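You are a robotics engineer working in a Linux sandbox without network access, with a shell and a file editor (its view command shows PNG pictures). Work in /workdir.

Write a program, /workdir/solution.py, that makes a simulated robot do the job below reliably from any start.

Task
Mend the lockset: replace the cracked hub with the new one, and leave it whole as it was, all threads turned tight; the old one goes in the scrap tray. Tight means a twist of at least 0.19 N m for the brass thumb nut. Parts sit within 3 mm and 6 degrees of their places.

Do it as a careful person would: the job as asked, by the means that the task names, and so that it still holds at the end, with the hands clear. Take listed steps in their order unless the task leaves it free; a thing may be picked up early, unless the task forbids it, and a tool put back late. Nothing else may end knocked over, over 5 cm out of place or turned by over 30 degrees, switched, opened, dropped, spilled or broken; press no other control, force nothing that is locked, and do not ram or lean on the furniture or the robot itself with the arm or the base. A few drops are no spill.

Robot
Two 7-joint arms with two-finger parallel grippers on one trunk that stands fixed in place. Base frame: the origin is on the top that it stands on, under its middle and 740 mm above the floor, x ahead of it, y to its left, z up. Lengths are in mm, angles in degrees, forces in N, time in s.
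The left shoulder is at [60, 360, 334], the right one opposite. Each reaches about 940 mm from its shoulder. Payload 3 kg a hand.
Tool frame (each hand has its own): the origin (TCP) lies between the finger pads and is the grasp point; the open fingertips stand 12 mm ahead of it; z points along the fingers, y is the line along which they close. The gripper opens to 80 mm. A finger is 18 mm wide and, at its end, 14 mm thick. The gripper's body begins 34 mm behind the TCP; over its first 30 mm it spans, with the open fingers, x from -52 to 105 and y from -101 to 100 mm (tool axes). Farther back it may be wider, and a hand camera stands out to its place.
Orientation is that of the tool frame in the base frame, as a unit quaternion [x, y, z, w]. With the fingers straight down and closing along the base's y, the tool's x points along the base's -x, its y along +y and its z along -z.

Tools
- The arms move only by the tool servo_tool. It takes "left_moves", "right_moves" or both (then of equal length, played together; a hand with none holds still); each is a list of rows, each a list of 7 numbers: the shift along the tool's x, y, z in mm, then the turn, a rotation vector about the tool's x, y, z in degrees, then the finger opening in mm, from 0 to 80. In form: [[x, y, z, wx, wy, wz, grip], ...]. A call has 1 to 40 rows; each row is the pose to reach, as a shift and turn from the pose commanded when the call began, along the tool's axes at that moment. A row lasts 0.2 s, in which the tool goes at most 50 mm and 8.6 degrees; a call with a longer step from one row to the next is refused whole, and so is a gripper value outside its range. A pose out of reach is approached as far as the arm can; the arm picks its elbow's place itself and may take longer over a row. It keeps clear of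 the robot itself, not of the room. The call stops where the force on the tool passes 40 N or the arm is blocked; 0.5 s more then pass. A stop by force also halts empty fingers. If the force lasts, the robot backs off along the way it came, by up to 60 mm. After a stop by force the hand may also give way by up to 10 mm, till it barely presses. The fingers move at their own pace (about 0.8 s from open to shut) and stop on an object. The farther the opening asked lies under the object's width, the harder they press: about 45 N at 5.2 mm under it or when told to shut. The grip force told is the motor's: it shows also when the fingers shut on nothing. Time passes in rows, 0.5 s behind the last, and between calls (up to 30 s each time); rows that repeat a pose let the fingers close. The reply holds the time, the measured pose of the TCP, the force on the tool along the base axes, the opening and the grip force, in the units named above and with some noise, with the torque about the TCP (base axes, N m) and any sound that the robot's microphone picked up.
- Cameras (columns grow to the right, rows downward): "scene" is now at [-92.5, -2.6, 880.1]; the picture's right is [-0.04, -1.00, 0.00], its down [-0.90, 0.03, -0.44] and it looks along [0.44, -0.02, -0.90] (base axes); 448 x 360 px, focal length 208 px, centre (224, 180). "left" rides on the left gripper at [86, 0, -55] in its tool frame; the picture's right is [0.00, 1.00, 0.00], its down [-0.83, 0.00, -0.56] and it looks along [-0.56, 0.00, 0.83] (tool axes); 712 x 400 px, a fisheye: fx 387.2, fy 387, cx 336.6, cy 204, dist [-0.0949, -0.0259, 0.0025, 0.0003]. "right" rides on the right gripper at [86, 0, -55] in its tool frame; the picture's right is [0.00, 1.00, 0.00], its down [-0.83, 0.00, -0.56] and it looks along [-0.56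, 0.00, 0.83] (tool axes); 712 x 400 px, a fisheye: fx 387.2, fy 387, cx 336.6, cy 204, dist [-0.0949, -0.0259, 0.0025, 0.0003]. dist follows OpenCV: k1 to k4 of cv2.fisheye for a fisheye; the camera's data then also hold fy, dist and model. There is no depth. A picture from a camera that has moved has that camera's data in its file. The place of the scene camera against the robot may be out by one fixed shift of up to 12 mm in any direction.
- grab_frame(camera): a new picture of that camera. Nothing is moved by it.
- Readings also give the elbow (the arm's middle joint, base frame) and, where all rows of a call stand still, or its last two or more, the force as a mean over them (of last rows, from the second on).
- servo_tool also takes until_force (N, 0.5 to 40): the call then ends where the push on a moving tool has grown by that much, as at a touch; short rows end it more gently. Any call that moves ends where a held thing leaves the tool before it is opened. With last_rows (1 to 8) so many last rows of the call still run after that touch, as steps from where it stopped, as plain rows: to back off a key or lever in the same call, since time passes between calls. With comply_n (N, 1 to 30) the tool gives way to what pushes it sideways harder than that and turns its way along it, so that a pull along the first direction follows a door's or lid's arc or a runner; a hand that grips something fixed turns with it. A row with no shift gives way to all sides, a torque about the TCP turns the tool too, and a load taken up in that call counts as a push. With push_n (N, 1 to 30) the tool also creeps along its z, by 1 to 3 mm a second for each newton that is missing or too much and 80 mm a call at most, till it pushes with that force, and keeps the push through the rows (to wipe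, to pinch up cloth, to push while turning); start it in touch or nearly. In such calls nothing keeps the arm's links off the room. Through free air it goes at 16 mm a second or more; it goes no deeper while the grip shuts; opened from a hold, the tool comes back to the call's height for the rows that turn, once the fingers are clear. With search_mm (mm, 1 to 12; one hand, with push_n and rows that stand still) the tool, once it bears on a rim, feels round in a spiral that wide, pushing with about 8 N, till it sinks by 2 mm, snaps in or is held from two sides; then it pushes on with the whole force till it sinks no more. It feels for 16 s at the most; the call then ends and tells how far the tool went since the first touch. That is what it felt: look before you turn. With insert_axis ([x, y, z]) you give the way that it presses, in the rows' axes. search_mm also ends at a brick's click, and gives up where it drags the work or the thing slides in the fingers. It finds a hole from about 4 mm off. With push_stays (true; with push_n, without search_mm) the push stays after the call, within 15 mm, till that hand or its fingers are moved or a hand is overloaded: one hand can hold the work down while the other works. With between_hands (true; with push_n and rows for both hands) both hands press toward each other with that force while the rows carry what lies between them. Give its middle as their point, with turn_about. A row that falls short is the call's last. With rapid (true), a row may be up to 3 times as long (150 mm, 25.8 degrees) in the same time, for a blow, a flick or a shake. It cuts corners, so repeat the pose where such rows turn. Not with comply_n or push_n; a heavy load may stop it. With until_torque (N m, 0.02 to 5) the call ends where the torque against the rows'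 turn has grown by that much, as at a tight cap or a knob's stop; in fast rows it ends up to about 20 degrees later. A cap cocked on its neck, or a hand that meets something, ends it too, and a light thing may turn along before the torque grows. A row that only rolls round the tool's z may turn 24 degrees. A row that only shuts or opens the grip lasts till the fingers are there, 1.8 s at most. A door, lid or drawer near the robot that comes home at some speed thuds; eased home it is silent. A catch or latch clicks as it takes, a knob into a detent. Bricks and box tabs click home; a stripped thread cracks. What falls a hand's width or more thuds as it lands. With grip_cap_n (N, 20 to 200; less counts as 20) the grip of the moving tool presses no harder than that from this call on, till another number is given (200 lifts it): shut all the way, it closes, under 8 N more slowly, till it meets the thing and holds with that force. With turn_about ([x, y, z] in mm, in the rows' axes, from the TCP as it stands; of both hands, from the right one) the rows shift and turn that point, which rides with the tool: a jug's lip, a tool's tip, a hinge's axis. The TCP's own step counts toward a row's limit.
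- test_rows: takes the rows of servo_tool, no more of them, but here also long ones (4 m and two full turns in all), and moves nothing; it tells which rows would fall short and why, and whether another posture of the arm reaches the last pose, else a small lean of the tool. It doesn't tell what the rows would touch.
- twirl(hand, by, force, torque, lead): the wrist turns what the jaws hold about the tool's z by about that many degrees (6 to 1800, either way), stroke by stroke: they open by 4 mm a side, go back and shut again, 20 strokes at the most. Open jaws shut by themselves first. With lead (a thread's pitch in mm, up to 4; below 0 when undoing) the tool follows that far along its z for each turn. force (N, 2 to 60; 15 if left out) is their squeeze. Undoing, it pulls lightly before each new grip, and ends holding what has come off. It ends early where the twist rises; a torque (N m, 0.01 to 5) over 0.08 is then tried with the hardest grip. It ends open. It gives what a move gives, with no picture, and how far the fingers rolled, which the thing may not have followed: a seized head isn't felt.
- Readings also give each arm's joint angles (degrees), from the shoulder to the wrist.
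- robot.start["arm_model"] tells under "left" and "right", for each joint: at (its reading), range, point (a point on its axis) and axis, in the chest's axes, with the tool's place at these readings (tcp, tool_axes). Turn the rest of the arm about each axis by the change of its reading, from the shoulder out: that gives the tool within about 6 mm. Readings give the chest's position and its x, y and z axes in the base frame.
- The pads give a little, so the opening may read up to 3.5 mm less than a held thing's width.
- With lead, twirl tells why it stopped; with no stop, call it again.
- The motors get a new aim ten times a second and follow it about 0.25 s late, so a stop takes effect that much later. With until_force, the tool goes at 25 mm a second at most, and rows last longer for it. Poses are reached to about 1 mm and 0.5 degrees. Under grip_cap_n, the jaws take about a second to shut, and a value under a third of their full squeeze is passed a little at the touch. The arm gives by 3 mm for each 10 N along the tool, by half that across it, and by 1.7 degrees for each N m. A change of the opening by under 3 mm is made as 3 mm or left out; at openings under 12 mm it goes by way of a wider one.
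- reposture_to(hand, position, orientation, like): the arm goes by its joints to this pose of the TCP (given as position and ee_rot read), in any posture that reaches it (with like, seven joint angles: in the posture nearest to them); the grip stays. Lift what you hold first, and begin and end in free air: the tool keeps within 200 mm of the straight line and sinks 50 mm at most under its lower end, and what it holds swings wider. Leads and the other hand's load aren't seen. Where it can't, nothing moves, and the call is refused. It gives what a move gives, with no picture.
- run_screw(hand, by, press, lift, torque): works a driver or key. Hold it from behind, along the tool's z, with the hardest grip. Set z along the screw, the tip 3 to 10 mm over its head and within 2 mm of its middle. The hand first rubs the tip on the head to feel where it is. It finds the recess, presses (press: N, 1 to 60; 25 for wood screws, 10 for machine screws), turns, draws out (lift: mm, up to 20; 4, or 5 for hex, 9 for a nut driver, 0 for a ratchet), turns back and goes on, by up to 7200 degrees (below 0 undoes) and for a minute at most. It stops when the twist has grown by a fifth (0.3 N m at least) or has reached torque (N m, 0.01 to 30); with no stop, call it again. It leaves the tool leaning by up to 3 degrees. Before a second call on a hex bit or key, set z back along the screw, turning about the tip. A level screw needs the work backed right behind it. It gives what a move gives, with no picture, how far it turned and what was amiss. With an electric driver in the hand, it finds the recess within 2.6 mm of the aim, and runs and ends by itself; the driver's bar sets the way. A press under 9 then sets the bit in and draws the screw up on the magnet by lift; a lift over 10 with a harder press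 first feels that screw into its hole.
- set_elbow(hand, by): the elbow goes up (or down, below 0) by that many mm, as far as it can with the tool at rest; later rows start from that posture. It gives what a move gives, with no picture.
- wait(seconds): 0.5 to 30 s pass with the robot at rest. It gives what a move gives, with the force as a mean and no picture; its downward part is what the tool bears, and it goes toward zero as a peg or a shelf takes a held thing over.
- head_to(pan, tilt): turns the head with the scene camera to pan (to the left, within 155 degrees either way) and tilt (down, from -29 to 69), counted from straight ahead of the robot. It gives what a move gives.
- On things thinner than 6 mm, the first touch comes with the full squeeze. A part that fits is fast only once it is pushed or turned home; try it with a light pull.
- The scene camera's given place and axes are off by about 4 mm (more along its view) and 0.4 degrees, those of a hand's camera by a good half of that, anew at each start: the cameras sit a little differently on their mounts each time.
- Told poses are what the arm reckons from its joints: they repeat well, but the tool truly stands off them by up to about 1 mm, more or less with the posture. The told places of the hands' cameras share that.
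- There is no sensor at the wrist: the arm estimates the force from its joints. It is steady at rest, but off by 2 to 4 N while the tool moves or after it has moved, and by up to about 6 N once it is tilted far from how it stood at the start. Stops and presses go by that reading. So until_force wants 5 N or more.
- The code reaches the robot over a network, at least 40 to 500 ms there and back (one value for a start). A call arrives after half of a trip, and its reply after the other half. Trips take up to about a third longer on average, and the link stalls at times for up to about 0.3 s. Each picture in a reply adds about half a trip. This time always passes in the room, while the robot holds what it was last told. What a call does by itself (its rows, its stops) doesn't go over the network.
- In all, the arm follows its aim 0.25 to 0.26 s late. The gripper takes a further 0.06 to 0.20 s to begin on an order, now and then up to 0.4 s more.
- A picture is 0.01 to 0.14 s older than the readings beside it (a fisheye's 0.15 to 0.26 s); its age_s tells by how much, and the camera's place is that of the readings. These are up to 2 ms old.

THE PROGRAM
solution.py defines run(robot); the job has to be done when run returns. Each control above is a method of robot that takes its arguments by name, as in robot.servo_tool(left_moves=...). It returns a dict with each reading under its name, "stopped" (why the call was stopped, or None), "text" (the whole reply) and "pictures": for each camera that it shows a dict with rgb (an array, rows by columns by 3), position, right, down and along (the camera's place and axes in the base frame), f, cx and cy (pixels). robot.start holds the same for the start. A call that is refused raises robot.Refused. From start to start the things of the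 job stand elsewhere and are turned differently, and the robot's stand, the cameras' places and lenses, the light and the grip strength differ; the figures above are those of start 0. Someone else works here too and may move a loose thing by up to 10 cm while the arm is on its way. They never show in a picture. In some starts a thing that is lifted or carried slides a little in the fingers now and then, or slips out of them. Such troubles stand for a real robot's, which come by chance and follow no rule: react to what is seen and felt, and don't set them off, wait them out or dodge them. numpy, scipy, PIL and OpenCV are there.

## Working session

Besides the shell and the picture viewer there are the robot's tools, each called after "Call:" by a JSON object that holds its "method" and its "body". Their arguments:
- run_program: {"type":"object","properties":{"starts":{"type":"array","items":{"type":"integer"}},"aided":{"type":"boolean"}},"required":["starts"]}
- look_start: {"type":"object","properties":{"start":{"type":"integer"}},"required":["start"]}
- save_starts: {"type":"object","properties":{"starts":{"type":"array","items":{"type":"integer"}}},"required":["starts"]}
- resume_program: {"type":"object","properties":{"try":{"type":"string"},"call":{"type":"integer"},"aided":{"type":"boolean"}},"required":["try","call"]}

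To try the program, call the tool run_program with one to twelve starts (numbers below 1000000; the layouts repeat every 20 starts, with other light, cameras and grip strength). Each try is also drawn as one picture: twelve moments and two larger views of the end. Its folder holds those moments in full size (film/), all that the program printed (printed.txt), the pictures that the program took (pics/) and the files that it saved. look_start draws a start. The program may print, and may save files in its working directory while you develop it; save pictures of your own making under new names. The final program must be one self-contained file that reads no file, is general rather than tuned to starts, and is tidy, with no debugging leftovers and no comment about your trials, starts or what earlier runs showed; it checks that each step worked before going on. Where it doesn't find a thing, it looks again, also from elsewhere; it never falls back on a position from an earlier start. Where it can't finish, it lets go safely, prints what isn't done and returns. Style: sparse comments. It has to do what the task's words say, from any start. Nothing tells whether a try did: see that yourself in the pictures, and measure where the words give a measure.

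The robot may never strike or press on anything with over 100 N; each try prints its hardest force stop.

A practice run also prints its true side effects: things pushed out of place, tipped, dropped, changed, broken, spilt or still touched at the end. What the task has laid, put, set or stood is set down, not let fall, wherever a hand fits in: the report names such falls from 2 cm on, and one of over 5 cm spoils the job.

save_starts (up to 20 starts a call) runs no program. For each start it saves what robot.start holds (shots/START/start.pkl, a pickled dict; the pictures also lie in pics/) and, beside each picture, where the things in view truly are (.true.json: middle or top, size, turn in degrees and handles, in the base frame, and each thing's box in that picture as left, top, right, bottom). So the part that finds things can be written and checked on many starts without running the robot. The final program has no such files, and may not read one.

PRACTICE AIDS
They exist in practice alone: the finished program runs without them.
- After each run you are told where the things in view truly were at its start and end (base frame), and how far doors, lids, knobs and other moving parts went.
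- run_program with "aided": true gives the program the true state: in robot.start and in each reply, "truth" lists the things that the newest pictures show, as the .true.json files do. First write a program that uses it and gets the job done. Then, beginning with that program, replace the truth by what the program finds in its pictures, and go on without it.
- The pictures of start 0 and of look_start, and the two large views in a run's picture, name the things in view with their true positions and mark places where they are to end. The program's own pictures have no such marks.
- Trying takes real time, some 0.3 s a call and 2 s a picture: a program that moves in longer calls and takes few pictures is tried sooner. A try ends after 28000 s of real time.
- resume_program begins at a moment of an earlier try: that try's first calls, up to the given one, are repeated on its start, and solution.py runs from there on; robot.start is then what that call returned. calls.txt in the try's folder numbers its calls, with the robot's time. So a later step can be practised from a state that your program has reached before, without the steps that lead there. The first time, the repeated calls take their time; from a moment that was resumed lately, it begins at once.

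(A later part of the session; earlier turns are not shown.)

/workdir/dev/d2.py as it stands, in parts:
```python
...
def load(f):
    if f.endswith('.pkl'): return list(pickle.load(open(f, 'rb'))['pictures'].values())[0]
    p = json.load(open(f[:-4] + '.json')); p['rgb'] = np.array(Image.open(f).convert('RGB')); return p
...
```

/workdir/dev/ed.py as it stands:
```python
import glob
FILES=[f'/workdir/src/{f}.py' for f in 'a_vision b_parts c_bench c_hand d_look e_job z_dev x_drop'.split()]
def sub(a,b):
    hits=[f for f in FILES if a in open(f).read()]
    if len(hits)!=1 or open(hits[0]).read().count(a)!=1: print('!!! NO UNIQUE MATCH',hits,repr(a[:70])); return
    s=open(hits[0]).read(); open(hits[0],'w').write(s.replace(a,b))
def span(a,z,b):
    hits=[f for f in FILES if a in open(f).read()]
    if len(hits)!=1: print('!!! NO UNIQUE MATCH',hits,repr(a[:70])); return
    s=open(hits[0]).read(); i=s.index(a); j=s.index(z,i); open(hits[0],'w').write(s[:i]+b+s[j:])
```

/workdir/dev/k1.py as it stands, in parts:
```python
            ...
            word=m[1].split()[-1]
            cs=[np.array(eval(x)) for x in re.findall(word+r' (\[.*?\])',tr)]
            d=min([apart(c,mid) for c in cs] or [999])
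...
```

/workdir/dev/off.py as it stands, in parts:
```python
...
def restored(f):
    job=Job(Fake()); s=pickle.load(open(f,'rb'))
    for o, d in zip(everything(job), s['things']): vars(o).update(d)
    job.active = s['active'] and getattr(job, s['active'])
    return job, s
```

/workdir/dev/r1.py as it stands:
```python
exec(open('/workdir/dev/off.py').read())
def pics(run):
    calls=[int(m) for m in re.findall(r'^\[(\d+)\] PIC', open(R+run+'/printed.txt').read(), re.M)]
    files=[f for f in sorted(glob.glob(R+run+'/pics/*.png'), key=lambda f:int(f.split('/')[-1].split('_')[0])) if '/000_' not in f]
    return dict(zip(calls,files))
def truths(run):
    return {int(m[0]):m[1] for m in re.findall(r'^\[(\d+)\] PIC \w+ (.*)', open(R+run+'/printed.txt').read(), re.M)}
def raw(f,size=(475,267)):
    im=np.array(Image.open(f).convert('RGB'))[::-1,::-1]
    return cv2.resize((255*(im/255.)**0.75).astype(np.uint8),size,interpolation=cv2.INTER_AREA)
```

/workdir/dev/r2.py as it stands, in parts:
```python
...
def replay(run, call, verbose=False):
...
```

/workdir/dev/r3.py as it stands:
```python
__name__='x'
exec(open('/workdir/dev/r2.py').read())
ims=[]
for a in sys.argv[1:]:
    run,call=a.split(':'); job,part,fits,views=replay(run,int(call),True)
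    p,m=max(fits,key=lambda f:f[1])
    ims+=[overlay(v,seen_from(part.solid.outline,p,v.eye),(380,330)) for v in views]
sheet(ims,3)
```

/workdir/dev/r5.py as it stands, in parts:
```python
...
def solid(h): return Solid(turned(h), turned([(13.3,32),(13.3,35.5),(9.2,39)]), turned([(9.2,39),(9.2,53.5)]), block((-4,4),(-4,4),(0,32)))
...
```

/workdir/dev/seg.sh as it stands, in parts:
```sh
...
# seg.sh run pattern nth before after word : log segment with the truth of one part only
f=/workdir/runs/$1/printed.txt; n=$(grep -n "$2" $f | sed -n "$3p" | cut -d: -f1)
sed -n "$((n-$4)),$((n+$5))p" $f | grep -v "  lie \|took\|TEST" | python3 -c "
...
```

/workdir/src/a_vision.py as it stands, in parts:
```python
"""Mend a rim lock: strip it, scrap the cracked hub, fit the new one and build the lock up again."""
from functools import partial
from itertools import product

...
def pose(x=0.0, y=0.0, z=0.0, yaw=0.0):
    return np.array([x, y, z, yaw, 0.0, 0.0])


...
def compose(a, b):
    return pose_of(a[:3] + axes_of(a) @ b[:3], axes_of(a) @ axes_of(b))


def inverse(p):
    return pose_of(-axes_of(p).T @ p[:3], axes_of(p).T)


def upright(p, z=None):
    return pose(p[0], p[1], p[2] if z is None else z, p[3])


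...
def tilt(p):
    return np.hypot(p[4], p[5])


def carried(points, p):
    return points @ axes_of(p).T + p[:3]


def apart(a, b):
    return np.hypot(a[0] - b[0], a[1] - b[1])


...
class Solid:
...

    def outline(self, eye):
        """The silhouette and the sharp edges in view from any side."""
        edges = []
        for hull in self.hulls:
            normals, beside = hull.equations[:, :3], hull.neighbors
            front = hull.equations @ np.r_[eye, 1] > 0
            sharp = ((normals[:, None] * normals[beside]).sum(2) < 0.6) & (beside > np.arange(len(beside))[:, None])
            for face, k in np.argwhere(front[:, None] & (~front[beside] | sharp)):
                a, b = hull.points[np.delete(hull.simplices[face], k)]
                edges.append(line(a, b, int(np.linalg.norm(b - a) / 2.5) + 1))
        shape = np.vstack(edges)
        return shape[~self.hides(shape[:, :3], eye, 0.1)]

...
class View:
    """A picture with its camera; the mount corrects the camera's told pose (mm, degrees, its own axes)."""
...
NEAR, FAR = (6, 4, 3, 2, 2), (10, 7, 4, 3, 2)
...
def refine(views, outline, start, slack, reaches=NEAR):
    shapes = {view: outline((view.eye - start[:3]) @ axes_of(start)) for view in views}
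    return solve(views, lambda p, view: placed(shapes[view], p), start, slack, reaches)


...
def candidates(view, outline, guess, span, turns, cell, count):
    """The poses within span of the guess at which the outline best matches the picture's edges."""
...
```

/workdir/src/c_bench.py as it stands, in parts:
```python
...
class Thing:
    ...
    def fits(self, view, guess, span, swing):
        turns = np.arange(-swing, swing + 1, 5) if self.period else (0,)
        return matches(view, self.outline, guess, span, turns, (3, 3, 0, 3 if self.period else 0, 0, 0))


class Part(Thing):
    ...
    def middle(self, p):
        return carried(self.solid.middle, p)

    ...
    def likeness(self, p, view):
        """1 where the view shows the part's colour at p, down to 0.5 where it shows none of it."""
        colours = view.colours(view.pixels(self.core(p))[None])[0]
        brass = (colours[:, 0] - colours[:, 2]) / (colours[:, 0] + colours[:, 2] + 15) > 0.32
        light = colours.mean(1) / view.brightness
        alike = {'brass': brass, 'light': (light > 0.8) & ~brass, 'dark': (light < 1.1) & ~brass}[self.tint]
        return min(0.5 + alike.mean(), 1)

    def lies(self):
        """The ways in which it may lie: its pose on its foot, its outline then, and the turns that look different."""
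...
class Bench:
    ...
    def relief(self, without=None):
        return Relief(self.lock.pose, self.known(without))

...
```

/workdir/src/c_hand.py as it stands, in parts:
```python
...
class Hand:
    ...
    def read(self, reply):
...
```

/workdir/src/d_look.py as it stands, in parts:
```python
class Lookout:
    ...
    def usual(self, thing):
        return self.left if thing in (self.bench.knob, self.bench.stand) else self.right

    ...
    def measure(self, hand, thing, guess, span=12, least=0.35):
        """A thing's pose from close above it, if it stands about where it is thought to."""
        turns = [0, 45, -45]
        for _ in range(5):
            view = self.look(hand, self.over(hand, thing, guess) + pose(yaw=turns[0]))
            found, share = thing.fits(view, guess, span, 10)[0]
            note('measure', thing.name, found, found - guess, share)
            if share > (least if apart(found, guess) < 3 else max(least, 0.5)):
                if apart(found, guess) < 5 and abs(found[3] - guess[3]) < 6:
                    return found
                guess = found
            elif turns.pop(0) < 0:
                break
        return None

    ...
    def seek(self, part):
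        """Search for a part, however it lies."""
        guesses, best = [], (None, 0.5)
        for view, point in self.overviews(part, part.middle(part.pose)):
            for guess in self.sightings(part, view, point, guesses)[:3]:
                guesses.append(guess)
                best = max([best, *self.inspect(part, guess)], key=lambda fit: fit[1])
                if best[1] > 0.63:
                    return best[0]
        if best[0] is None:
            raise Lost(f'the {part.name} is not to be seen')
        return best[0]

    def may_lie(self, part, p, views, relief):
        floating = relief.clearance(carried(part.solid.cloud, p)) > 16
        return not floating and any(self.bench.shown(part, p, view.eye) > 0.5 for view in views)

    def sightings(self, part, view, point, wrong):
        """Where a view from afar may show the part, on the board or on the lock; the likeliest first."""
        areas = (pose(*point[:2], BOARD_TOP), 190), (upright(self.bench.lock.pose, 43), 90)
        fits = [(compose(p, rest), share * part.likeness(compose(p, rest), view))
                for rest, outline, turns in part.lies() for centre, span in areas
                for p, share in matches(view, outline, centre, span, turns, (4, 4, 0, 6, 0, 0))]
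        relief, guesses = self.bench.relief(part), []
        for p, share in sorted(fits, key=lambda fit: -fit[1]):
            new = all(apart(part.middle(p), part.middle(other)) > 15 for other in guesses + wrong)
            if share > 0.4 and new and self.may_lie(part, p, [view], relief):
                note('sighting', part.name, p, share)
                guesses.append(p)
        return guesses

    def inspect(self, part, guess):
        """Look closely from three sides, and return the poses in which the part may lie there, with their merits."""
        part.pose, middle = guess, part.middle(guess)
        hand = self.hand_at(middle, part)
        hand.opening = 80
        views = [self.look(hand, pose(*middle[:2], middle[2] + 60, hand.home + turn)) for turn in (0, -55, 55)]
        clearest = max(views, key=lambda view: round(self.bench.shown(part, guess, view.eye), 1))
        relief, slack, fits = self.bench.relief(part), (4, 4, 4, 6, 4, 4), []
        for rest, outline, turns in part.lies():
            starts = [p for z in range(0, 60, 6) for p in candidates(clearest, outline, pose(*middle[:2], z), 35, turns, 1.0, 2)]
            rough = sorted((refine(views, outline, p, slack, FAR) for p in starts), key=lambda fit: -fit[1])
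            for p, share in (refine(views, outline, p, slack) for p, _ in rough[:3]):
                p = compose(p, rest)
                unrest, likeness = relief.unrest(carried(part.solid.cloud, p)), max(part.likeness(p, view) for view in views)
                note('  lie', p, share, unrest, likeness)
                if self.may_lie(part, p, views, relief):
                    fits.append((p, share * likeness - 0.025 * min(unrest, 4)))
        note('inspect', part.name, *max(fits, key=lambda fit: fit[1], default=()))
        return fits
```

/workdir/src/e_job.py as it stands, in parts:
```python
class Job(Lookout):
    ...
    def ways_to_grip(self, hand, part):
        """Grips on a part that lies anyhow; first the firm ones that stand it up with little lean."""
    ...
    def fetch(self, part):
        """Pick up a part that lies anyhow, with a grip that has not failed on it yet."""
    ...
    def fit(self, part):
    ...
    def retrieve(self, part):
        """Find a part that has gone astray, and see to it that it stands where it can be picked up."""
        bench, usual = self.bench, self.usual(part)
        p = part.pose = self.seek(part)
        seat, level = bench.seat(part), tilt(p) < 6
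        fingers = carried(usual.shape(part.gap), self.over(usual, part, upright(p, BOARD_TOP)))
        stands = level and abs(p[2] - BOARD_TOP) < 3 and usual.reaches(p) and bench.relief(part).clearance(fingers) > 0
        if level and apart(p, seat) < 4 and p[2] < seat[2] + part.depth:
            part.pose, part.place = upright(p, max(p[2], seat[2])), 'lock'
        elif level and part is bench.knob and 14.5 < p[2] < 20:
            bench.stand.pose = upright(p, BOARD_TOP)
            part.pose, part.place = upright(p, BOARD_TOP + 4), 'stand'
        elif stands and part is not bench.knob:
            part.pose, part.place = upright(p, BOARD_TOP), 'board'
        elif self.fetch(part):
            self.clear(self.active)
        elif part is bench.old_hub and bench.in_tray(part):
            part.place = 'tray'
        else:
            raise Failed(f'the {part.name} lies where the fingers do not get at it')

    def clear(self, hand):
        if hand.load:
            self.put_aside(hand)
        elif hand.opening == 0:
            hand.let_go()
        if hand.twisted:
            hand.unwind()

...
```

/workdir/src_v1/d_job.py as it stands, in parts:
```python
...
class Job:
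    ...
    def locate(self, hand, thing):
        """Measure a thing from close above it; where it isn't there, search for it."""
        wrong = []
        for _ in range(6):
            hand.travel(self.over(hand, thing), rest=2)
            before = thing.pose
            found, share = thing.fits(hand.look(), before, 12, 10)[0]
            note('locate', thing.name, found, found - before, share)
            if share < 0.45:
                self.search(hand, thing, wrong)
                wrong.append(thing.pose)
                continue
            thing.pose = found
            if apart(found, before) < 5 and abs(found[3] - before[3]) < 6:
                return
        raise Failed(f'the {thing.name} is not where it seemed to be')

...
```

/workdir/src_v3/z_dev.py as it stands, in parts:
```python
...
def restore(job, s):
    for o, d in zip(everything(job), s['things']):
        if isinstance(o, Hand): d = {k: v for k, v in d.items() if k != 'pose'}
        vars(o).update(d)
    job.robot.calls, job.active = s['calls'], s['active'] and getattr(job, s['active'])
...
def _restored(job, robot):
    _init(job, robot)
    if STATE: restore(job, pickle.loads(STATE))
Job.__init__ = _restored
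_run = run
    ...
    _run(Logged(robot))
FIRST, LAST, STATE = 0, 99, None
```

```bash
cd /workdir; cat > dev/r7.py <<'E'
__name__='x'
exec(open('/workdir/dev/r2.py').read())
import os
def note(*a): pass
k=int(sys.argv[1]); todo=[]
for run in sorted(r for r in os.listdir(R) if r.startswith(sys.argv[2])):
    seen=[]; T=truths(run); n=0
    for c in sorted(int(f.split('inspect')[1][:-4]) for f in glob.glob(R+run+'/inspect*.pkl')):
        job,s=restored(f'{R}{run}/inspect{c}.pkl'); part=job.bench.parts[s['part']]; mid=part.middle(s['guess'])
        if any(p==s['part'] and apart(mid,m)<14 for p,m in seen): continue
        if c not in pics(run) and not [x for x in T if x<=c]: continue
        last=max(x for x in pics(run) if x<=c)
        seen.append((s['part'],mid)); todo.append((run,c))
import io,contextlib
for run,c in todo[k::2]:
    job,s=restored(f'{R}{run}/inspect{c}.pkl'); part=job.bench.parts[s['part']]; P=pics(run); last=max(x for x in P if x<=c)
    side=P[last].split('_')[-1][:-4]; v=View(load(P[last]),getattr(job,side).mount)
    like=part.likeness(s['guess'],v); ok=job.may_lie(part,s['guess'],[v],job.bench.relief(part))
    T=truths(run); nxt=[x for x in T if x>c][:3]
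    cs=[np.array(eval(x)) for n in nxt+[last] for x in re.findall(part.name.split()[-1]+r' (\[.*?\])',T[n])]
    d0=min([apart(x,part.middle(s['guess'])) for x in cs] or [999])
    if d0>30 and (like<0.7 or not ok): print(run[4:],c,part.name,'skipped'); continue
    with contextlib.redirect_stdout(io.StringIO()): job,part,fits,views=replay(run,c)
    if not fits: print(run[4:],c,part.name,'none',round(d0)); continue
    p,m=max(fits,key=lambda f:f[1]); d=min([np.linalg.norm(x-part.middle(p)) for x in cs] or [999]); part.pose=p
    w=''
    if d<8:
        ways=job.ways_to_grip(job.usual(part),part); w=(len(ways),[(x[0].round(),round(tilt(x[1])),x[2],x[3]) for x in ways[:1]])
    print(run[4:],c,part.name,'like %.2f'%like,ok,'d0 %.0f d %.0f merit %.2f tilt %.0f'%(d0,d,m,tilt(p)),w,flush=True)
E
export OMP_NUM_THREADS=1; timeout 570 python dev/r7.py 0 017 > /tmp/a0.txt 2>&1 & timeout 570 python dev/r7.py 1 017 > /tmp/a1.txt 2>&1; wait; cat /tmp/a0.txt /tmp/a1.txt | grep -c skipped;  cat /tmp/a0.txt /tmp/a1.txt | grep -v skipped | sort -k1,1 -k2,2n | sed 's/array//; s/  */ /g' | cut -c1-170
```

```text
42
start14 46 new hub like 1.00 True d0 1 d 1 merit 0.78 tilt 0 (2608, [(([390., -90., 47., 84., 0., 0.]), 0, 18.5, 38.5)])
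start14 68 rose like 1.00 True d0 2 d 1 merit 0.90 tilt 1 (605, [(([326., 6., 25., 90., 0., 0.]), 0, 45.2, 65.2)])
start14 183 cracked hub like 1.00 True d0 1 d 1 merit 0.66 tilt 0 (2914, [(([365., -59., 48., 91., 0., 0.]), 0, 18.5, 38.5)])
start14 273 lever like 1.00 False d0 5 d 1 merit 0.60 tilt 92 (124, [(([335., 109., 36., 11., 0., 0.]), 92, 65, 70)])
start14 297 lever like 0.99 True d0 204 d 212 merit 0.45 tilt 111 
start14 306 lever like 1.00 True d0 160 d 201 merit 0.37 tilt 88 
start14 317 lever like 1.00 True d0 222 d 209 merit 0.43 tilt 77 
start14 334 lever like 0.85 True d0 211 d 247 merit 0.37 tilt 44 
start14 342 lever like 1.00 True d0 37 d 42 merit 0.40 tilt 55 
start14 358 lever like 0.50 True d0 23 d 1 merit 0.52 tilt 22 (58, [(([338., 114., 41., 98., -7., -1.]), 6, 13.3, 33.3)])
start14 364 lever like 1.00 True d0 63 d 36 merit 0.43 tilt 1 
start14 372 lever like 1.00 True d0 302 d 306 merit 0.38 tilt 26 
start14 379 lever like 1.00 True d0 320 d 319 merit 0.38 tilt 25 
start14 385 lever like 1.00 True d0 228 d 243 merit 0.48 tilt 50 
start14 394 lever like 1.00 True d0 45 d 45 merit 0.34 tilt 39 
start14 420 lever like 1.00 True d0 15 d 3 merit 0.50 tilt 90 (103, [(([338., 118., 40., 101., 0., 0.]), 90, 11.5, 31.5)])
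start14 426 lever like 0.53 True d0 22 d 2 merit 0.55 tilt 89 (112, [(([338., 118., 40., 100., 0., 0.]), 90, 11.5, 31.5)])
start14 434 lever like 1.00 True d0 326 d 306 merit 0.46 tilt 83 
start14 441 lever like 1.00 True d0 113 d 87 merit 0.34 tilt 28 
start14 448 lever like 0.54 True d0 29 d 1 merit 0.59 tilt 16 (48, [(([339., 114., 41., 99., -7., -1.]), 4, 13.3, 33.3)])
start14 463 lever like 0.82 True d0 31 d 1 merit 0.66 tilt 93 (124, [(([335., 109., 36., 11., 0., 0.]), 93, 65, 75)])
start14 483 lever like 1.00 True d0 201 d 216 merit 0.46 tilt 70 
start14 669 lever like 1.00 True d0 180 d 206 merit 0.39 tilt 15 
start14 749 lever none 234
start14 812 lever like 0.75 True d0 48 d 3 merit 0.51 tilt 15 (69, [(([338., 121., 41., 105., -7., -2.]), 6, 13.3, 33.3)])
start14 1022 lever like 1.00 True d0 2 d 1 merit 0.64 tilt 93 (256, [(([422., 123., 25., 151., 0., 0.]), 90, 11.5, 31.5)])
start14 1098 lever like 1.00 True d0 166 d 182 merit 0.33 tilt 29 
start14 1166 lever like 0.76 True d0 65 d 54 merit 0.50 tilt 32 
start14 1330 lever like 0.99 True d0 123 d 129 merit 0.42 tilt 54 
start14 1373 lever like 0.88 True d0 20 d 14 merit 0.39 tilt 12 
start14 1393 lever like 1.00 True d0 140 d 108 merit 0.34 tilt 30 
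start15 30 knob like 0.74 True d0 303 d 332 merit 0.20 tilt 68 
start15 53 knob like 1.00 True d0 200 d 176 merit 0.16 tilt 86 
start15 59 knob like 1.00 True d0 337 d 350 merit 0.17 tilt 86 
start15 99 knob like 1.00 True d0 340 d 328 merit 0.08 tilt 46 
start15 106 knob like 1.00 True d0 363 d 359 merit 0.12 tilt 3 
start15 115 knob like 1.00 True d0 117 d 141 merit 0.20 tilt 179 
start15 137 knob like 0.95 True d0 313 d 313 merit 0.11 tilt 69 
start16 32 knob like 1.00 True d0 4 d 1 merit 0.85 tilt 2 (1226, [(([426., 419., 85., 3., 0., 0.]), 2, 53, 73)])
start16 53 new hub like 1.00 True d0 1 d 0 merit 0.81 tilt 0 (2708, [(([284., 3., 47., 95., 0., 0.]), 0, 18.5, 38.5)])
start16 165 lever like 1.00 True d0 1 d 0 merit 0.79 tilt 2 (245, [(([306., 122., 37., 90., 0., 0.]), 0, 13.3, 23.3)])
start16 331 nut like 1.00 True d0 1 d 1 merit 0.91 tilt 1 (559, [(([450., 250., 26., 140., 0., 0.]), 0, 23.9, 43.9)])
start16 418 rose like 1.00 False d0 27 d 0 merit 0.93 tilt 0 (1792, [(([326., 143., 68., 89., 0., 0.]), 0, 45.2, 65.2)])
start16 481 knob like 1.00 True d0 1 d 2 merit 0.87 tilt 69 (825, [(([353., 356., 43., -23., 0., 0.]), 69, 53, 73)])
start17 47 new hub like 1.00 True d0 1 d 1 merit 0.77 tilt 0 (2791, [(([293., 6., 47., 92., 0., 0.]), 0, 18.5, 38.5)])
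start17 101 nut like 1.00 True d0 3 d 1 merit 0.77 tilt 43 (89, [(([414., 25., 29., 119., 13., 7.]), 19, 23.9, 43.9)])
start17 133 nut like 1.00 True d0 40 d 39 merit 0.28 tilt 122 
start17 145 nut like 0.75 True d0 66 d 60 merit 0.33 tilt 117 
start17 163 nut none 48
start17 182 nut like 1.00 True d0 83 d 79 merit 0.23 tilt 83 
start17 188 nut like 1.00 True d0 70 d 83 merit 0.21 tilt 133 
start17 202 nut like 0.85 True d0 16 d 54 merit 0.24 tilt 40 
start17 238 nut like 0.76 True d0 70 d 59 merit 0.23 tilt 121 
start17 250 nut like 1.00 True d0 56 d 67 merit 0.32 tilt 83 
start17 258 nut like 1.00 True d0 204 d 201 merit 0.30 tilt 34 
start17 264 nut like 1.00 True d0 177 d 152 merit 0.31 tilt 89 
start17 270 nut like 1.00 True d0 112 d 123 merit 0.21 tilt 99 
start18 69 rose like 1.00 True d0 2 d 1 merit 0.84 tilt 31 (200, [(([373., 231., 32., 88., -15., 1.]), 16, 45.2, 65.2)])
```

```bash
cd /workdir; export OMP_NUM_THREADS=1; (for r in 017_start19 017_start20 017_start21; do timeout 190 python dev/r7.py 0 $r; done > /tmp/a0.txt 2>&1) & (for r in 017_start19 017_start20 017_start21; do timeout 190 python dev/r7.py 1 $r; done > /tmp/a1.txt 2>&1); wait; cat /tmp/a0.txt /tmp/a1.txt | grep -c skipped;  cat /tmp/a0.txt /tmp/a1.txt | grep -v skipped | sort -k1,1 -k2,2n | sed 's/array//; s/  */ /g' | cut -c1-170
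```

```text
21
start19 33 knob like 1.00 True d0 7 d 1 merit 0.80 tilt 60 (131, [(([545., 62., 55., -8., 0., 0.]), 90, 26, 46)])
start19 53 knob like 1.00 True d0 19 d 1 merit 0.89 tilt 60 (132, [(([545., 62., 55., -8., 0., 0.]), 90, 26, 46)])
start20 46 new hub like 1.00 True d0 0 d 1 merit 0.76 tilt 0 (2348, [(([225., 23., 48., 95., 0., 0.]), 0, 18.5, 38.5)])
start20 70 rose like 1.00 True d0 2 d 0 merit 0.93 tilt 1 (1473, [(([325., 39., 25., 89., 0., 0.]), 1, 45.2, 65.2)])
start20 112 nut like 1.00 True d0 1 d 0 merit 0.94 tilt 0 (103, [(([332., 275., 26., 90., 0., 0.]), 0, 23.9, 43.9)])
start20 299 nut like 1.00 True d0 117 d 122 merit 0.29 tilt 125 
start20 307 nut like 1.00 True d0 5 d 0 merit 0.34 tilt 153 (431, [(([361., -74., 28., 93., -22., -1.]), 135, 23.9, 43.9)])
start20 386 nut like 1.00 True d0 113 d 137 merit 0.40 tilt 123 
start21 46 new hub like 1.00 True d0 58 d 66 merit 0.24 tilt 61 
start21 52 new hub like 0.90 True d0 38 d 38 merit 0.25 tilt 89 
start21 66 new hub like 1.00 True d0 255 d 258 merit 0.29 tilt 31 
start21 86 new hub like 1.00 True d0 17 d 25 merit 0.29 tilt 92 
start21 92 new hub like 0.84 True d0 16 d 25 merit 0.24 tilt 95 
start21 98 new hub like 0.93 True d0 217 d 218 merit 0.28 tilt 87 
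start21 106 new hub like 1.00 True d0 1 d 1 merit 0.72 tilt 0 (2854, [(([345., 214., 47., 93., 0., 0.]), 0, 18.5, 38.5)])
start21 190 nut like 1.00 True d0 10 d 1 merit 0.78 tilt 39 (229, [(([363., 194., 28., 100., -15., -3.]), 7, 23.9, 43.9)])
start21 228 nut like 0.50 True d0 27 d 2 merit 0.78 tilt 39 (224, [(([363., 186., 36., 75., -15., 4.]), 18, 23.9, 43.9)])
start21 267 nut like 0.50 False d0 24 d 1 merit 0.81 tilt 39 (209, [(([364., 186., 30., 98., -15., -2.]), 8, 23.9, 43.9)])
```

```bash
cd /workdir; python dev/r3.py 017_start20:307 017_start14:273 2>&1 | sed 's/  */ /g' | cut -c1-110 | awk '!/lie/ || $(NF-2)>0.45'
```

```text
 * inspect nut [ 359.1 -79.83 31.03 133.86 -132.33 76.36] 0.34
 took 17 ['nut [429, 97, 19] -30 0', 'nut [361, -77, 25] -98 90']
 * lie [328.56 133.46 27.25 1.47 -16.5 90.9 ] 0.64 1.26 1
 * lie [ 352.59 73.07 36.38 -161.54 15.4 -85.85] 0.52 3.0 0.91
 * inspect lever [328.56 133.46 27.25 1.47 -16.5 90.9 ] 0.6
 took 12 ['lever [339, 109, 31] -80 88']
```

View /workdir/v/a.png

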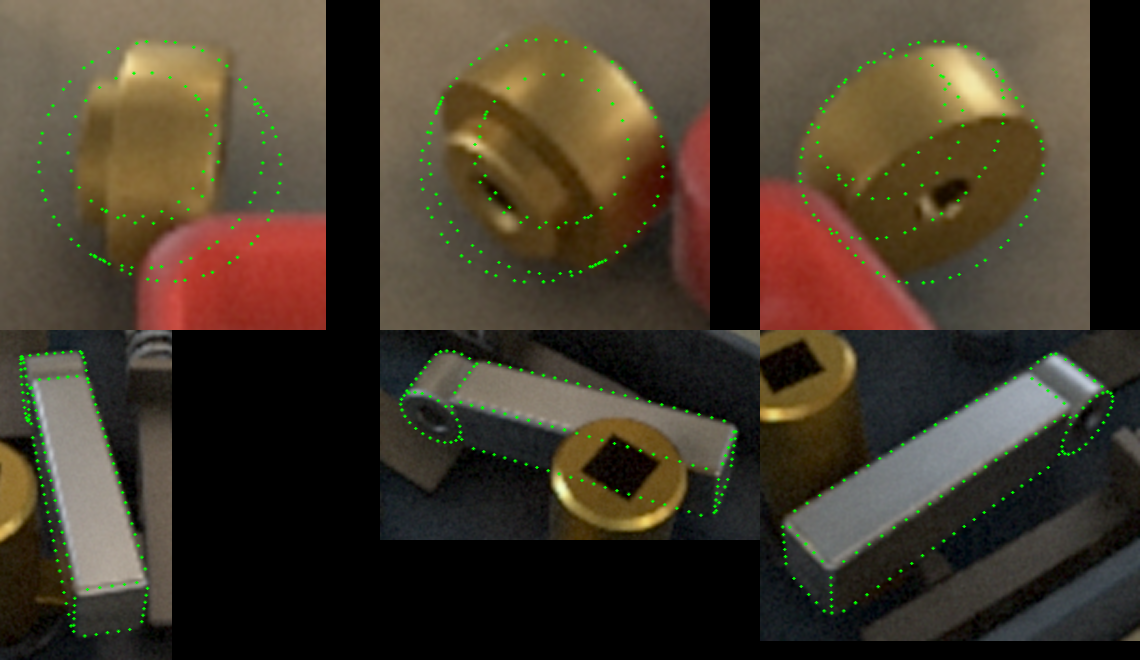

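```bash
cd /workdir; python - <<'E'
exec(open('/workdir/dev/ed.py').read())
span("        clearest = max(views","            rough = sorted(",'''        relief, slack, fits = self.bench.relief(part), (4, 4, 4, 6, 4, 4), []
        for rest, outline, turns in sorted(part.lies(), key=lambda lie: tilt(compose(guess, inverse(lie[0])))):
            if any(merit > 0.75 for _, merit in fits):
                break
            starts = [p for view in views for z in range(0, 60, 6)
                      for p in candidates(view, outline, pose(*middle[:2], z), 35, turns, 1.0, 1)]
            starts.append(upright(compose(guess, inverse(rest))))
''')
sub("(upright(self.bench.lock.pose, 43), 90)","*((upright(self.bench.lock.pose, z), 90) for z in (24, 44))")
sub("guesses, best = [], (None, 0.5)","guesses, best = [], (None, 0.45)")
sub("if best[1] > 0.63:","if best[1] > 0.58:")
sub('''        elif self.fetch(part):
            self.clear(self.active)
''','''        elif self.fetch(part):
            self.clear(self.active)
            part.place = 'astray'
''')
sub("for _ in range(5):\n                if part.place","for _ in range(6):\n                if part.place")
E
export OMP_NUM_THREADS=1; python dev/r2.py 017_start20:307 017_start14:273 017_start14:358 017_start14:420 017_start14:46 017_start19:33 > /tmp/a0.txt 2>&1 & python dev/r2.py 017_start14:448 017_start14:812 017_start14:1166 017_start14:183 017_start21:106 017_start17:101 > /tmp/a1.txt 2>&1; wait; cat /tmp/a0.txt /tmp/a1.txt | sed 's/  */ /g' | cut -c1-130
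```

```text
 * inspect nut [353.7 -76.12 24.66 82.7 11.88 88.84] 0.73
 took 38 ['nut [429, 97, 19] -30 0', 'nut [361, -77, 25] -98 90']
 ways 350 [(array([360.81, -75.58, 32.31, 82.38, 0. , 0. ]), 14, 34)] 2.8
 * inspect lever [328.56 133.46 27.25 1.47 -16.5 90.9 ] 0.6
 took 26 ['lever [339, 109, 31] -80 88']
 ways 124 [(array([335.49, 109.08, 35.89, 10.66, 0. , 0. ]), 65, 70)] 0.9
 * inspect lever [329.33 133.59 26.49 3.8 -16.67 83.85] 0.53
 took 32 ['lever [339, 109, 31] -80 88']
 ways 110 [(array([339.29, 114.38, 40. , 101.24, 0. , 0. ]), 11.5, 31.5)] 0.7
 * inspect lever [329.51 133.42 26.4 2.91 -16.02 84.93] 0.58
 took 26 []
 ways 114 [(array([336.22, 109.01, 35.23, 10.19, 0. , 0. ]), 65, 70)] 0.7
 * inspect new hub [390.17 -90.26 12.22 34.34 -0.39 0.05] 0.77
 took 5 ['hub [390, -91, 31] 124 0', 'hub [325, 87, 35] -90 0']
 ways 2609 [(array([390.19, -90.05, 47.22, 84.34, 0. , 0. ]), 18.5, 38.5)] 3.0
 * inspect knob [559.62 110.32 2.68 -10.98 59.05 -8.17] 0.8
 took 19 ['knob [556, 76, 23] -114 60']
 ways 131 [(array([545.13, 61.72, 54.64, -7.88, 0. , 0. ]), 26, 46)] 2.6
 * inspect lever [328.66 133.59 26.85 1.65 -16.31 90.17] 0.64
 took 30 ['lever [339, 109, 31] -80 88']
 ways 112 [(array([335.52, 109.19, 35.48, 10.5 , 0. , 0. ]), 65, 75)] 1.0
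 * inspect lever [328.52 133.15 27.61 2.29 -16.84 89.98] 0.69
 took 32 ['lever [339, 109, 31] -80 88']
 ways 136 [(array([335.52, 108.78, 36.12, 10.83, 0. , 0. ]), 65, 70)] 0.9
 * inspect lever [375.7 122.25 35.5 0.3 -0.3 32.26] 0.5
 took 33 ['lever [421, 122, 19] 150 90']
 ways 425 [(array([380.51, 96.79, 51.19, 0.34, -0.09, 15. ]), 65, 80)] 0.7
 * inspect cracked hub [ 394.05 -96.15 23.51 -145.78 -70.66 -48.46] 0.24
 took 50 ['hub [390, -91, 31] 124 0', 'hub [364, -60, 31] -90 0']
 * inspect new hub [345.37 214.38 12.08 -86.63 0.33 0.13] 0.71
 took 67 ['hub [346, 214, 31] 4 0', 'hub [375, 38, 35] -90 0']
 ways 2862 [(array([345.44, 214.21, 47.08, 93.37, 0. , 0. ]), 18.5, 38.5)] 4.0
 * inspect nut [407.66 29.07 17.75 57.46 19.69 38.32] 0.78
 took 5 ['nut [411, 27, 23] -1 43']
 ways 103 [(array([416.12, 22.05, 28.12, 125.42, 12.22, 8.69]), 23.9, 43.9)] 1.1
```

```bash
cd /workdir; python - <<'E'
exec(open('/workdir/dev/ed.py').read())
span('''    def outline(self, eye):
        """The silhouette''',"        edges = []",'''    def outline(self, eye):
        distance = np.linalg.norm(eye - self.middle)
        return self.edges(tuple(np.round((eye - self.middle) / distance * 12)), round(distance / 80))

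    @lru_cache(maxsize=None)
    def edges(self, direction, distance):
        """The silhouette and the sharp edges in view from any side."""
        eye = self.middle + np.array(direction) / 12 * 80 * max(distance, 1)
''')
sub("from functools import partial","from functools import lru_cache, partial")
sub("35, turns, 1.0, 1)]","35, turns, 1.0, 2)]")
E
cat > dev/p3.py <<'E'
__name__='x'
exec(open('/workdir/dev/r2.py').read())
import cProfile,pstats
cProfile.run("replay('017_start14',183)",'/tmp/prof'); pstats.Stats('/tmp/prof').sort_stats('cumtime').print_stats(16)
E
OMP_NUM_THREADS=1 python dev/p3.py | cut -c1-130 | grep -v '^$'
```

```text
  * inspect cracked hub [ 394.17  -96.1    23.64 -145.22  -70.71  -48.59] 0.24
   took 57 ['hub [390, -91, 31] 124 0', 'hub [364, -60, 31] -90 0']
Thu Dec 31 03:18:36 2026    /tmp/prof
         14321172 function calls (14306174 primitive calls) in 57.213 seconds
   Ordered by: cumulative time
   List reduced from 690 to 16 due to restriction <16>
   ncalls  tottime  percall  cumtime  percall filename:lineno(function)
     11/1    0.000    0.000   57.213   57.213 {built-in method builtins.exec}
        1    0.000    0.000   57.213   57.213 <string>:1(<module>)
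        1    0.000    0.000   57.213   57.213 <string>:6(replay)
        1    0.007    0.007   57.166   57.166 sol:1049(inspect)
      210   12.723    0.061   37.839    0.180 sol:308(candidates)
      448    0.020    0.000   18.956    0.042 sol:292(refine)
18417/16770    0.032    0.000   18.196    0.001 {built-in method builtins.sorted}
      434    0.003    0.000   18.151    0.042 sol:1062(<genexpr>)
      448    0.756    0.002   16.539    0.037 sol:263(solve)
26964/14154    0.210    0.000   15.539    0.001 sol:85(seen_from)
     1360    0.685    0.001   10.543    0.008 sol:297(edge_field)
    12132    0.276    0.000    8.684    0.001 sol:164(outline)
     1687    1.136    0.001    8.043    0.005 sol:168(edges)
     6720    1.832    0.000    7.175    0.001 sol:239(edges)
    16128    0.340    0.000    7.085    0.000 sol:273(misfit)
    84090    1.297    0.000    7.074    0.000 sol:80(placed)
```

```bash
cd /workdir; python dev/r3.py 017_start14:183 2>&1 | sed 's/  */ /g' | cut -c1-110 | head -5; python - <<'E'
import pickle; s=pickle.load(open('/workdir/runs/017_start14/inspect183.pkl','rb')); print(s['guess'], s['part']); print([ (t.get('place'),t.get('pose') is not None and t['pose'][:3].round()) for t in s['things'][3:11]])
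E
```

```text
 * lie [390.06 -90.16 12.65 34.62 -0.14 0.48] 0.74 37.27 0.62
 * lie [390.06 -90.16 12.64 34.62 -0.14 0.48] 0.75 37.27 0.62
 * lie [390.06 -90.16 12.64 34.62 -0.14 0.48] 0.75 37.27 0.62
 * lie [ 391.6 -92.1 12.31 -138.08 -24.77 -17.61] 0.31 40.46 0.85
 * lie [386.59 -86.87 13.58 32.92 23.07 24.33] 0.27 39.59 0.82
[364.19857663 -58.66310475  12.           0.38358893  -0.
   0.        ] 5
[('board', array([202., 121.,  12.])), ('board', array([422., 147.,  12.])), ('board', array([326.,   6.,  12.])), ('board', array([325., 241.,  12.])), ('board', array([429.,  49.,  12.])), ('astray', array([365., -59.,  50.])), ('board', array([390., -90.,  12.])), ('stand', array([425., 419.,  16.]))]
```

```bash
cd /workdir; python - <<'E'
exec(open('/workdir/dev/ed.py').read())
span("            if any(merit > 0.75","        note('inspect', part.name",'''            if any(merit > 0.7 for _, merit in fits):
                break
            starts = [p for k, view in enumerate(views) for z in range(3 * k, 60, 9)
                      for p in candidates(view, outline, pose(*middle[:2], z), 30, turns, 1.0, 2)]
            starts.append(upright(compose(guess, inverse(rest))))
            rough = sorted((refine(views, outline, p, slack, FAR) for p in starts), key=lambda fit: -fit[1])
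            for start in islice((p for p, _ in rough if self.may_lie(part, compose(p, rest), views, relief)), 3):
                p, share = refine(views, outline, start, slack)
                p = compose(p, rest)
                unrest, likeness = relief.unrest(carried(part.solid.cloud, p)), max(part.likeness(p, view) for view in views)
                note('  lie', p, share, unrest, likeness)
                fits.append((p, share * likeness - 0.025 * min(unrest, 4)))
''')
sub("from itertools import product","from itertools import islice, product")
E
export OMP_NUM_THREADS=1; python dev/r2.py 017_start20:307 017_start14:273 017_start14:358 017_start14:420 017_start14:46 017_start19:33 017_start18:69 > /tmp/a0.txt 2>&1 & python dev/r2.py 017_start14:448 017_start14:812 017_start14:1166 017_start14:183 017_start21:106 017_start17:101 017_start21:228 > /tmp/a1.txt 2>&1; wait; cat /tmp/a0.txt /tmp/a1.txt | sed 's/  */ /g' | grep -v ways | paste - - | cut -c1-150
```

```text
 * inspect nut [353.69 -76.13 24.66 82.79 11.84 88.83] 0.73	 took 4 ['nut [429, 97, 19] -30 0', 'nut [361, -77, 25] -98 90']
 * inspect lever [328.57 133.45 27.3 1.46 -16.49 91.06] 0.6	 took 23 ['lever [339, 109, 31] -80 88']
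 * inspect lever [328.35 133.34 27.52 2.7 -17. 90.58] 0.65	 took 14 ['lever [339, 109, 31] -80 88']
 * inspect lever [328.84 133.17 26.65 2.19 -16.76 88.16] 0.68	 took 18 []
 * inspect new hub [390.17 -90.26 12.22 34.34 -0.39 0.05] 0.77	 took 5 ['hub [390, -91, 31] 124 0', 'hub [325, 87, 35] -90 0']
 * inspect knob [559.62 110.33 2.7 -10.92 59.08 -8.17] 0.8	 took 8 ['knob [556, 76, 23] -114 60']
 * inspect rose [ 373.05 222.83 23.11 -177.8 -29.95 0.02] 0.76	 took 4 ['rose [374, 227, 29] -90 30']
 * inspect lever [328.66 133.59 26.85 1.65 -16.31 90.17] 0.64	 took 18 ['lever [339, 109, 31] -80 88']
 * inspect lever [327.55 139.3 26.72 1.6 -16.14 90.85] 0.52	 took 16 ['lever [339, 109, 31] -80 88']
 * inspect lever [375.7 122.31 35.48 0.31 -0.32 32.21] 0.49	 took 17 ['lever [421, 122, 19] 150 90']
 * inspect cracked hub [ 364.65 -58.86 12.58 -179.28 0.15 -0.05] 0.66	 took 31 ['hub [390, -91, 31] 124 0', 'hub [364, -60, 31] -90 0']
 * inspect new hub [345.36 214.39 12.07 93.35 0.34 0.12] 0.73	 took 5 ['hub [346, 214, 31] 4 0', 'hub [375, 38, 35] -90 0']
 * inspect nut [407.61 29.04 17.83 41.63 19.63 38.5 ] 0.76	 took 4 ['nut [411, 27, 23] -1 43']
 * inspect nut [359.89 184.45 17.68 135.69 -27.8 27.04] 0.79	 took 17 ['nut [364, 187, 22] 156 39']
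```

```bash
cd /workdir; python - <<'E'
exec(open('/workdir/dev/ed.py').read())
sub('''def note(*a):
    print(''','''import builtins
LOG = open('log.txt', 'w', buffering=1)
def print(*a):
    builtins.print(*a, file=LOG)
    if str(a[0]).startswith(('Trying', 'Stopped', 'The lock', 'While', '!!!')): builtins.print(*[str(x)[:110] for x in a[:2]])
def note(*a):
    print(''')
sub('''    if STATE: restore(job, pickle.loads(STATE))
''','''    global FIRST, LAST
    if STATES:
        FIRST, LAST, s = min(((a, b, pickle.loads(s)) for a, b, s in STATES), key=lambda x: sum(
            np.linalg.norm(t['pose'][:3] - h.pose[:3]) for t, h in zip(x[2]['things'][-2:], (job.left, job.right))))
        restore(job, s)
''')
sub("FIRST, LAST, STATE = 0, 99, None","FIRST, LAST, STATES = 0, 99, None")
E
cat > src/build.sh <<'E'
#!/bin/bash
# build.sh final | dev [RUN/pklname:FIRST:LAST ...] ; EXTRA="x_drop.py x_cfg.py" adds the drop harness
cd /workdir/src
ALL="a_vision.py b_parts.py c_bench.py c_hand.py d_look.py e_job.py"
if [ "$1" = final ]; then cat $ALL | grep -v '^ *note(' > ../solution.py
else cat $ALL z_dev.py $EXTRA > ../solution.py; shift
  if [ -n "$1" ]; then python - "$@" >> ../solution.py <<'P'
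import pickle,sys
out=[]
for a in sys.argv[1:]:
    f,first,last=a.split(':'); b=open(f'/workdir/runs/{f}.pkl','rb').read(); out.append((int(first),int(last),b))
    print(f,'resume at call', pickle.loads(b)['calls'], file=sys.stderr)
print('\nSTATES =',repr(out))
P
  fi
fi
python -m py_compile ../solution.py && echo built
E
sed -i "s|open(R+run+'/printed.txt')|open(logof(run))|g" dev/r1.py; sed -i "1a import os\ndef logof(run): return R+run+('/log.txt' if os.path.exists(R+run+'/log.txt') else '/printed.txt')" dev/r1.py
sed -i 's|f=/workdir/runs/$1/printed.txt;|f=/workdir/runs/$1/log.txt; [ -f $f ] \|\| f=/workdir/runs/$1/printed.txt;|' dev/seg.sh; sed -i 's|printed.txt|log.txt|' dev/lg.sh
for s in 17 18 20 21; do echo $s; grep -n "STEP\|Trying" runs/017_start$s/printed.txt | grep -B1 -m3 "not get at it\|Stopped" | cut -c1-100| head -3; done; grep "STEP" runs/017_start18/printed.txt | tail -1; grep "STEP" runs/017_start20/printed.txt | tail -1;  grep "STEP" runs/017_start21/printed.txt | tail -1; grep "STEP" runs/017_start17/printed.txt | tail -1
```

```text
17
157:Trying again: the nut slipped out of the fingers.
204:Trying again: the nut lies where the fingers do not get at it.
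247:Trying again: the nut lies where the fingers do not get at it.
18
991:Trying again: the lever slipped out of the fingers.
1485:Trying again: the lever lies where the fingers do not get at it.
1772:Trying again: the lever lies where the fingers do not get at it.
20
21
505:Trying again: the nut slipped out of the fingers.
551:Trying again: the nut lies where the fingers do not get at it.
592:Trying again: the nut lies where the fingers do not get at it.
=== STEP 10 fit ['lever'] after call 362
=== STEP 12 fit ['nut'] after call 264
=== STEP 5 strip ['nut'] after call 155
=== STEP 4 strip ['nut'] after call 66
```

```bash
cd /workdir; src/build.sh dev 017_start14/inspect273:10:10 017_start18/inspect382:10:10 017_start17/inspect101:4:4 017_start19/inspect33:1:1 017_start21/inspect190:5:5 017_start20/inspect307:12:12
```

```text
built
017_start14/inspect273 resume at call 273
017_start18/inspect382 resume at call 382
017_start17/inspect101 resume at call 101
017_start19/inspect33 resume at call 33
017_start21/inspect190 resume at call 190
017_start20/inspect307 resume at call 307
```

Call:
{"method": "resume_program", "body": {"try": "017_start19", "call": 33, "aided": true}}

```text
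start 19: the program ran to its end; ended at 167 s after 56 calls; force stops 0; side effects: none; picture: runs/018_start19/film.png
truly, at the start (base frame, mm): new hub middle [342.0, -9.0, 31.0], turned -3.0 degrees; lock cover middle [375.0, 120.0, 49.0], turned -90.0 degrees; knob rose middle [375.0, 88.0, 49.0], turned -90.0 degrees; porcelain door knob middle [375.0, 88.0, 64.0], turned -90.0 degrees; brass thumb nut middle [339.0, 181.0, 50.0], turned -90.0 degrees; brass thumb nut middle [411.0, 59.0, 50.0], turned -90.0 degrees; scrap tray top [426.0, -149.0, 16.0], turned -137.0 degrees; scrap tray middle [426.0, -149.0, 23.0], turned -137.0 degrees; lock leaflet middle [655.0, 120.0, 133.0], turned -90.0 degrees; lock case middle [375.0, 129.0, 34.0], turned -90.0 degrees; drop cloth middle [479.0, -439.0, 25.0], its own corners [[558.0, -536.0, 7.0], [511.0, -442.0, 1.0], [560.0, -362.0, 40.0], [396.0, -436.0, 3.0]], 16% lying open; lock work board middle [375.0, 120.0, 24.0], turned -90.0 degrees
truly, at the end (base frame, mm): new hub middle [342.0, -9.0, 31.0], turned -3.0 degrees; lock cover middle [375.0, 120.0, 49.0], turned -90.0 degrees; knob rose middle [375.0, 88.0, 49.0], turned -90.0 degrees; porcelain door knob middle [474.0, 421.0, 57.0], turned 52.0 degrees; brass thumb nut middle [339.0, 181.0, 50.0], turned -90.0 degrees; brass thumb nut middle [411.0, 59.0, 50.0], turned -90.0 degrees; cracked hub middle [375.0, 88.0, 35.0], turned -90.0 degrees; scrap tray top [426.0, -149.0, 16.0], turned -137.0 degrees; drop cloth middle [479.0, -439.0, 25.0], its own corners [[558.0, -536.0, 7.0], [511.0, -442.0, 1.0], [560.0, -362.0, 40.0], [396.0, -436.0, 3.0]], 16% lying open; filler spreader middle [881.0, -407.0, 169.0], turned 95.0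 degrees
Trying again: the left hand fell short of its goal.
The lock is mended.
```

Call:
{"method": "resume_program", "body": {"try": "017_start17", "call": 101, "aided": true}}

```text
start 17: the program ran to its end; ended at 350 s after 34 calls; force stops 0; side effects: none; picture: runs/019_start17/film.png
truly, at the start (base frame, mm): new hub middle [292.0, 6.0, 31.0], turned -118.0 degrees; lock cover middle [375.0, 120.0, 49.0], turned -90.0 degrees; knob rose middle [375.0, 88.0, 49.0], turned -90.0 degrees; porcelain door knob middle [375.0, 88.0, 64.0], turned -90.0 degrees; brass thumb nut middle [339.0, 181.0, 50.0], turned -90.0 degrees; brass thumb nut middle [411.0, 59.0, 50.0], turned -90.0 degrees; scrap tray top [350.0, -123.0, 16.0], turned -30.0 degrees; lock leaflet middle [658.0, 88.0, 133.0], turned -89.0 degrees; paint brush middle [1002.0, -82.0, 167.0], turned 170.0 degrees; filler spreader middle [881.0, -407.0, 169.0], turned 95.0 degrees; wax tin middle [940.0, 360.0, 175.0], turned 90.0 degrees; scrap tray middle [350.0, -123.0, 23.0], turned -30.0 degrees; wax pad middle [930.0, 520.0, 175.0]
truly, at the end (base frame, mm): new hub middle [292.0, 6.0, 31.0], turned -118.0 degrees; lock cover middle [375.0, 120.0, 49.0], turned -90.0 degrees; knob rose middle [376.0, 248.0, 18.0], turned -91.0 degrees; porcelain door knob middle [475.0, 421.0, 57.0], turned -89.0 degrees; brass thumb nut middle [339.0, 181.0, 50.0], turned -90.0 degrees; brass thumb nut middle [372.0, 2.0, 19.0], turned -48.0 degrees; cracked hub middle [375.0, 88.0, 35.0], turned -90.0 degrees; scrap tray top [350.0, -123.0, 16.0], turned -30.0 degrees; drop cloth middle [479.0, -439.0, 25.0], its own corners [[558.0, -536.0, 7.0], [511.0, -442.0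, 1.0], [560.0, -362.0, 40.0], [396.0, -436.0, 3.0]], 16% lying open; filler spreader middle [881.0, -407.0, 169.0], turned 95.0 degrees
The lock is mended.
```

```bash
cd /workdir; n=$(grep -n "Trying" runs/018_start19/log.txt | head -1 | cut -d: -f1); sed -n "$((n-7)),$((n+3))p" runs/018_start19/log.txt | sed 's/  */ /g' | cut -c1-210
```

```text
[71] 141s l servo 1 [246. 77.1 42.1 -89.4 37.2 0.4] j [12, 32, 48, 140, -44, 65, 9] F [1.5, -0.7, 1.3] w 52.7 38.9 
[72] 143s l servo 7 {'until_force': 20} [246.4 76.3 74.9 -89.4 37.2 0.4] j [7, 26, 54, 141, -39, 67, 5] F [2.0, 0.0, -1.9] w 52.7 39.2 
[73] TEST every row is in reach
 * down [470.28 420.24 83.51 -0.04 -0.02 -32.41] stand
[74] 145s l servo 3 [246.7 76.6 135.7 -89.4 37.2 0.4] j [0, 13, 64, 143, -27, 70, -5] F [2.3, -0.7, -1.2] w 52.7 38.8 
[75] 148s l servo 9 [357.3 248.5 135.8 -44.7 18.5 -15.7] j [-20, -23, 53, 174, -19, 18, 5] F [0.9, -0.8, -1.3] w 52.7 38.8 
[76] 148s l servo 9 [360.2 253.5 135.7 -43.6 18. -16.3] j [-22, -23, 53, 174, -20, 16, 6] F [1.8, -1.0, -0.5] w 52.7 39.0 
Trying again: the left hand fell short of its goal.
[77] TEST left hand would fall short: row 1, 2, 3, 4, 5, 6, 7, 8, 9 (row 1: the arm would meet the robot's body; short by 25.0 mm and 7.0 degrees; ano
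[78] TEST left hand would fall short: row 1, 2, 3, 4, 5, 6, 7, 8, 9 (row 1: the arm would meet the robot's body; short by 25.0 mm and 5.0 degrees; ano
[79] TEST left hand would fall short: row 1, 2, 3, 4, 5, 6, 7, 8, 9 (row 1: the arm would meet the robot's body; short by 25.0 mm and 10.0 degrees; an
```

Call:
{"method": "resume_program", "body": {"try": "017_start14", "call": 273, "aided": true}}

```text
start 14: the program ran to its end; ended at 903 s after 107 calls; force stops 0; side effects: none; picture: runs/020_start14/film.png
truly, at the start (base frame, mm): new hub middle [390.0, -91.0, 31.0], turned 124.0 degrees; lock cover middle [325.0, 120.0, 49.0], turned -90.0 degrees; knob rose middle [325.0, 88.0, 49.0], turned -90.0 degrees; porcelain door knob middle [325.0, 88.0, 64.0], turned -90.0 degrees; brass thumb nut middle [289.0, 181.0, 50.0], turned -90.0 degrees; brass thumb nut middle [361.0, 59.0, 50.0], turned -90.0 degrees; scrap tray top [405.0, -195.0, 16.0], turned -90.0 degrees; lock leaflet middle [605.0, 120.0, 133.0], turned -90.0 degrees; paint brush middle [952.0, -82.0, 167.0], turned 170.0 degrees; filler spreader middle [831.0, -407.0, 169.0], turned 95.0 degrees; lock case middle [325.0, 128.0, 34.0], turned -90.0 degrees; lock work board middle [325.0, 120.0, 24.0], turned -90.0 degrees; scrap tray middle [405.0, -195.0, 23.0], turned -90.0 degrees; mud pan middle [1000.0, -400.0, 190.0], turned 90.0 degrees
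truly, at the end (base frame, mm): new hub middle [324.0, 88.0, 35.0], turned 88.0 degrees; latch lever middle [306.0, 110.0, 32.0], turned -90.0 degrees; lock cover middle [202.0, 121.0, 21.0], turned -90.0 degrees; knob rose middle [325.0, 5.0, 18.0], turned -90.0 degrees; porcelain door knob middle [425.0, 418.0, 57.0], turned -95.0 degrees; brass thumb nut middle [429.0, 48.0, 19.0], turned -67.0 degrees; brass thumb nut middle [325.0, 241.0, 19.0], turned -76.0 degrees; cracked hub middle [404.0, -195.0, 35.0], turned -90.0 degrees; scrap tray top [405.0, -195.0, 16.0], turned -90.0 degrees; drop cloth middle [428.0, -440.0, 25.0], its own corners [[508.0, -537.0, 7.0], [461.0, -443.0, 1.0], [510.0, -362.0, 40.0], [346.0, -436.0, 3.0]], 16% lying open; filler spreader middle [831.0, -407.0, 169.0], turned 95.0 degrees; small spray bottle middle [840.0, 700.0, 272.0], turned 90.0 degrees; wax pad middle [880.0, 520.0, 175.0]; scrap tray middle [405.0, -195.0, 23.0], turned -90.0 degrees
truly, parts that move: small spray bottle trigger turns from 0 (shut) to 20 (open) degrees: -0 at the start, -0 to -0 on the way, -0 at the end
The lock is mended.
```

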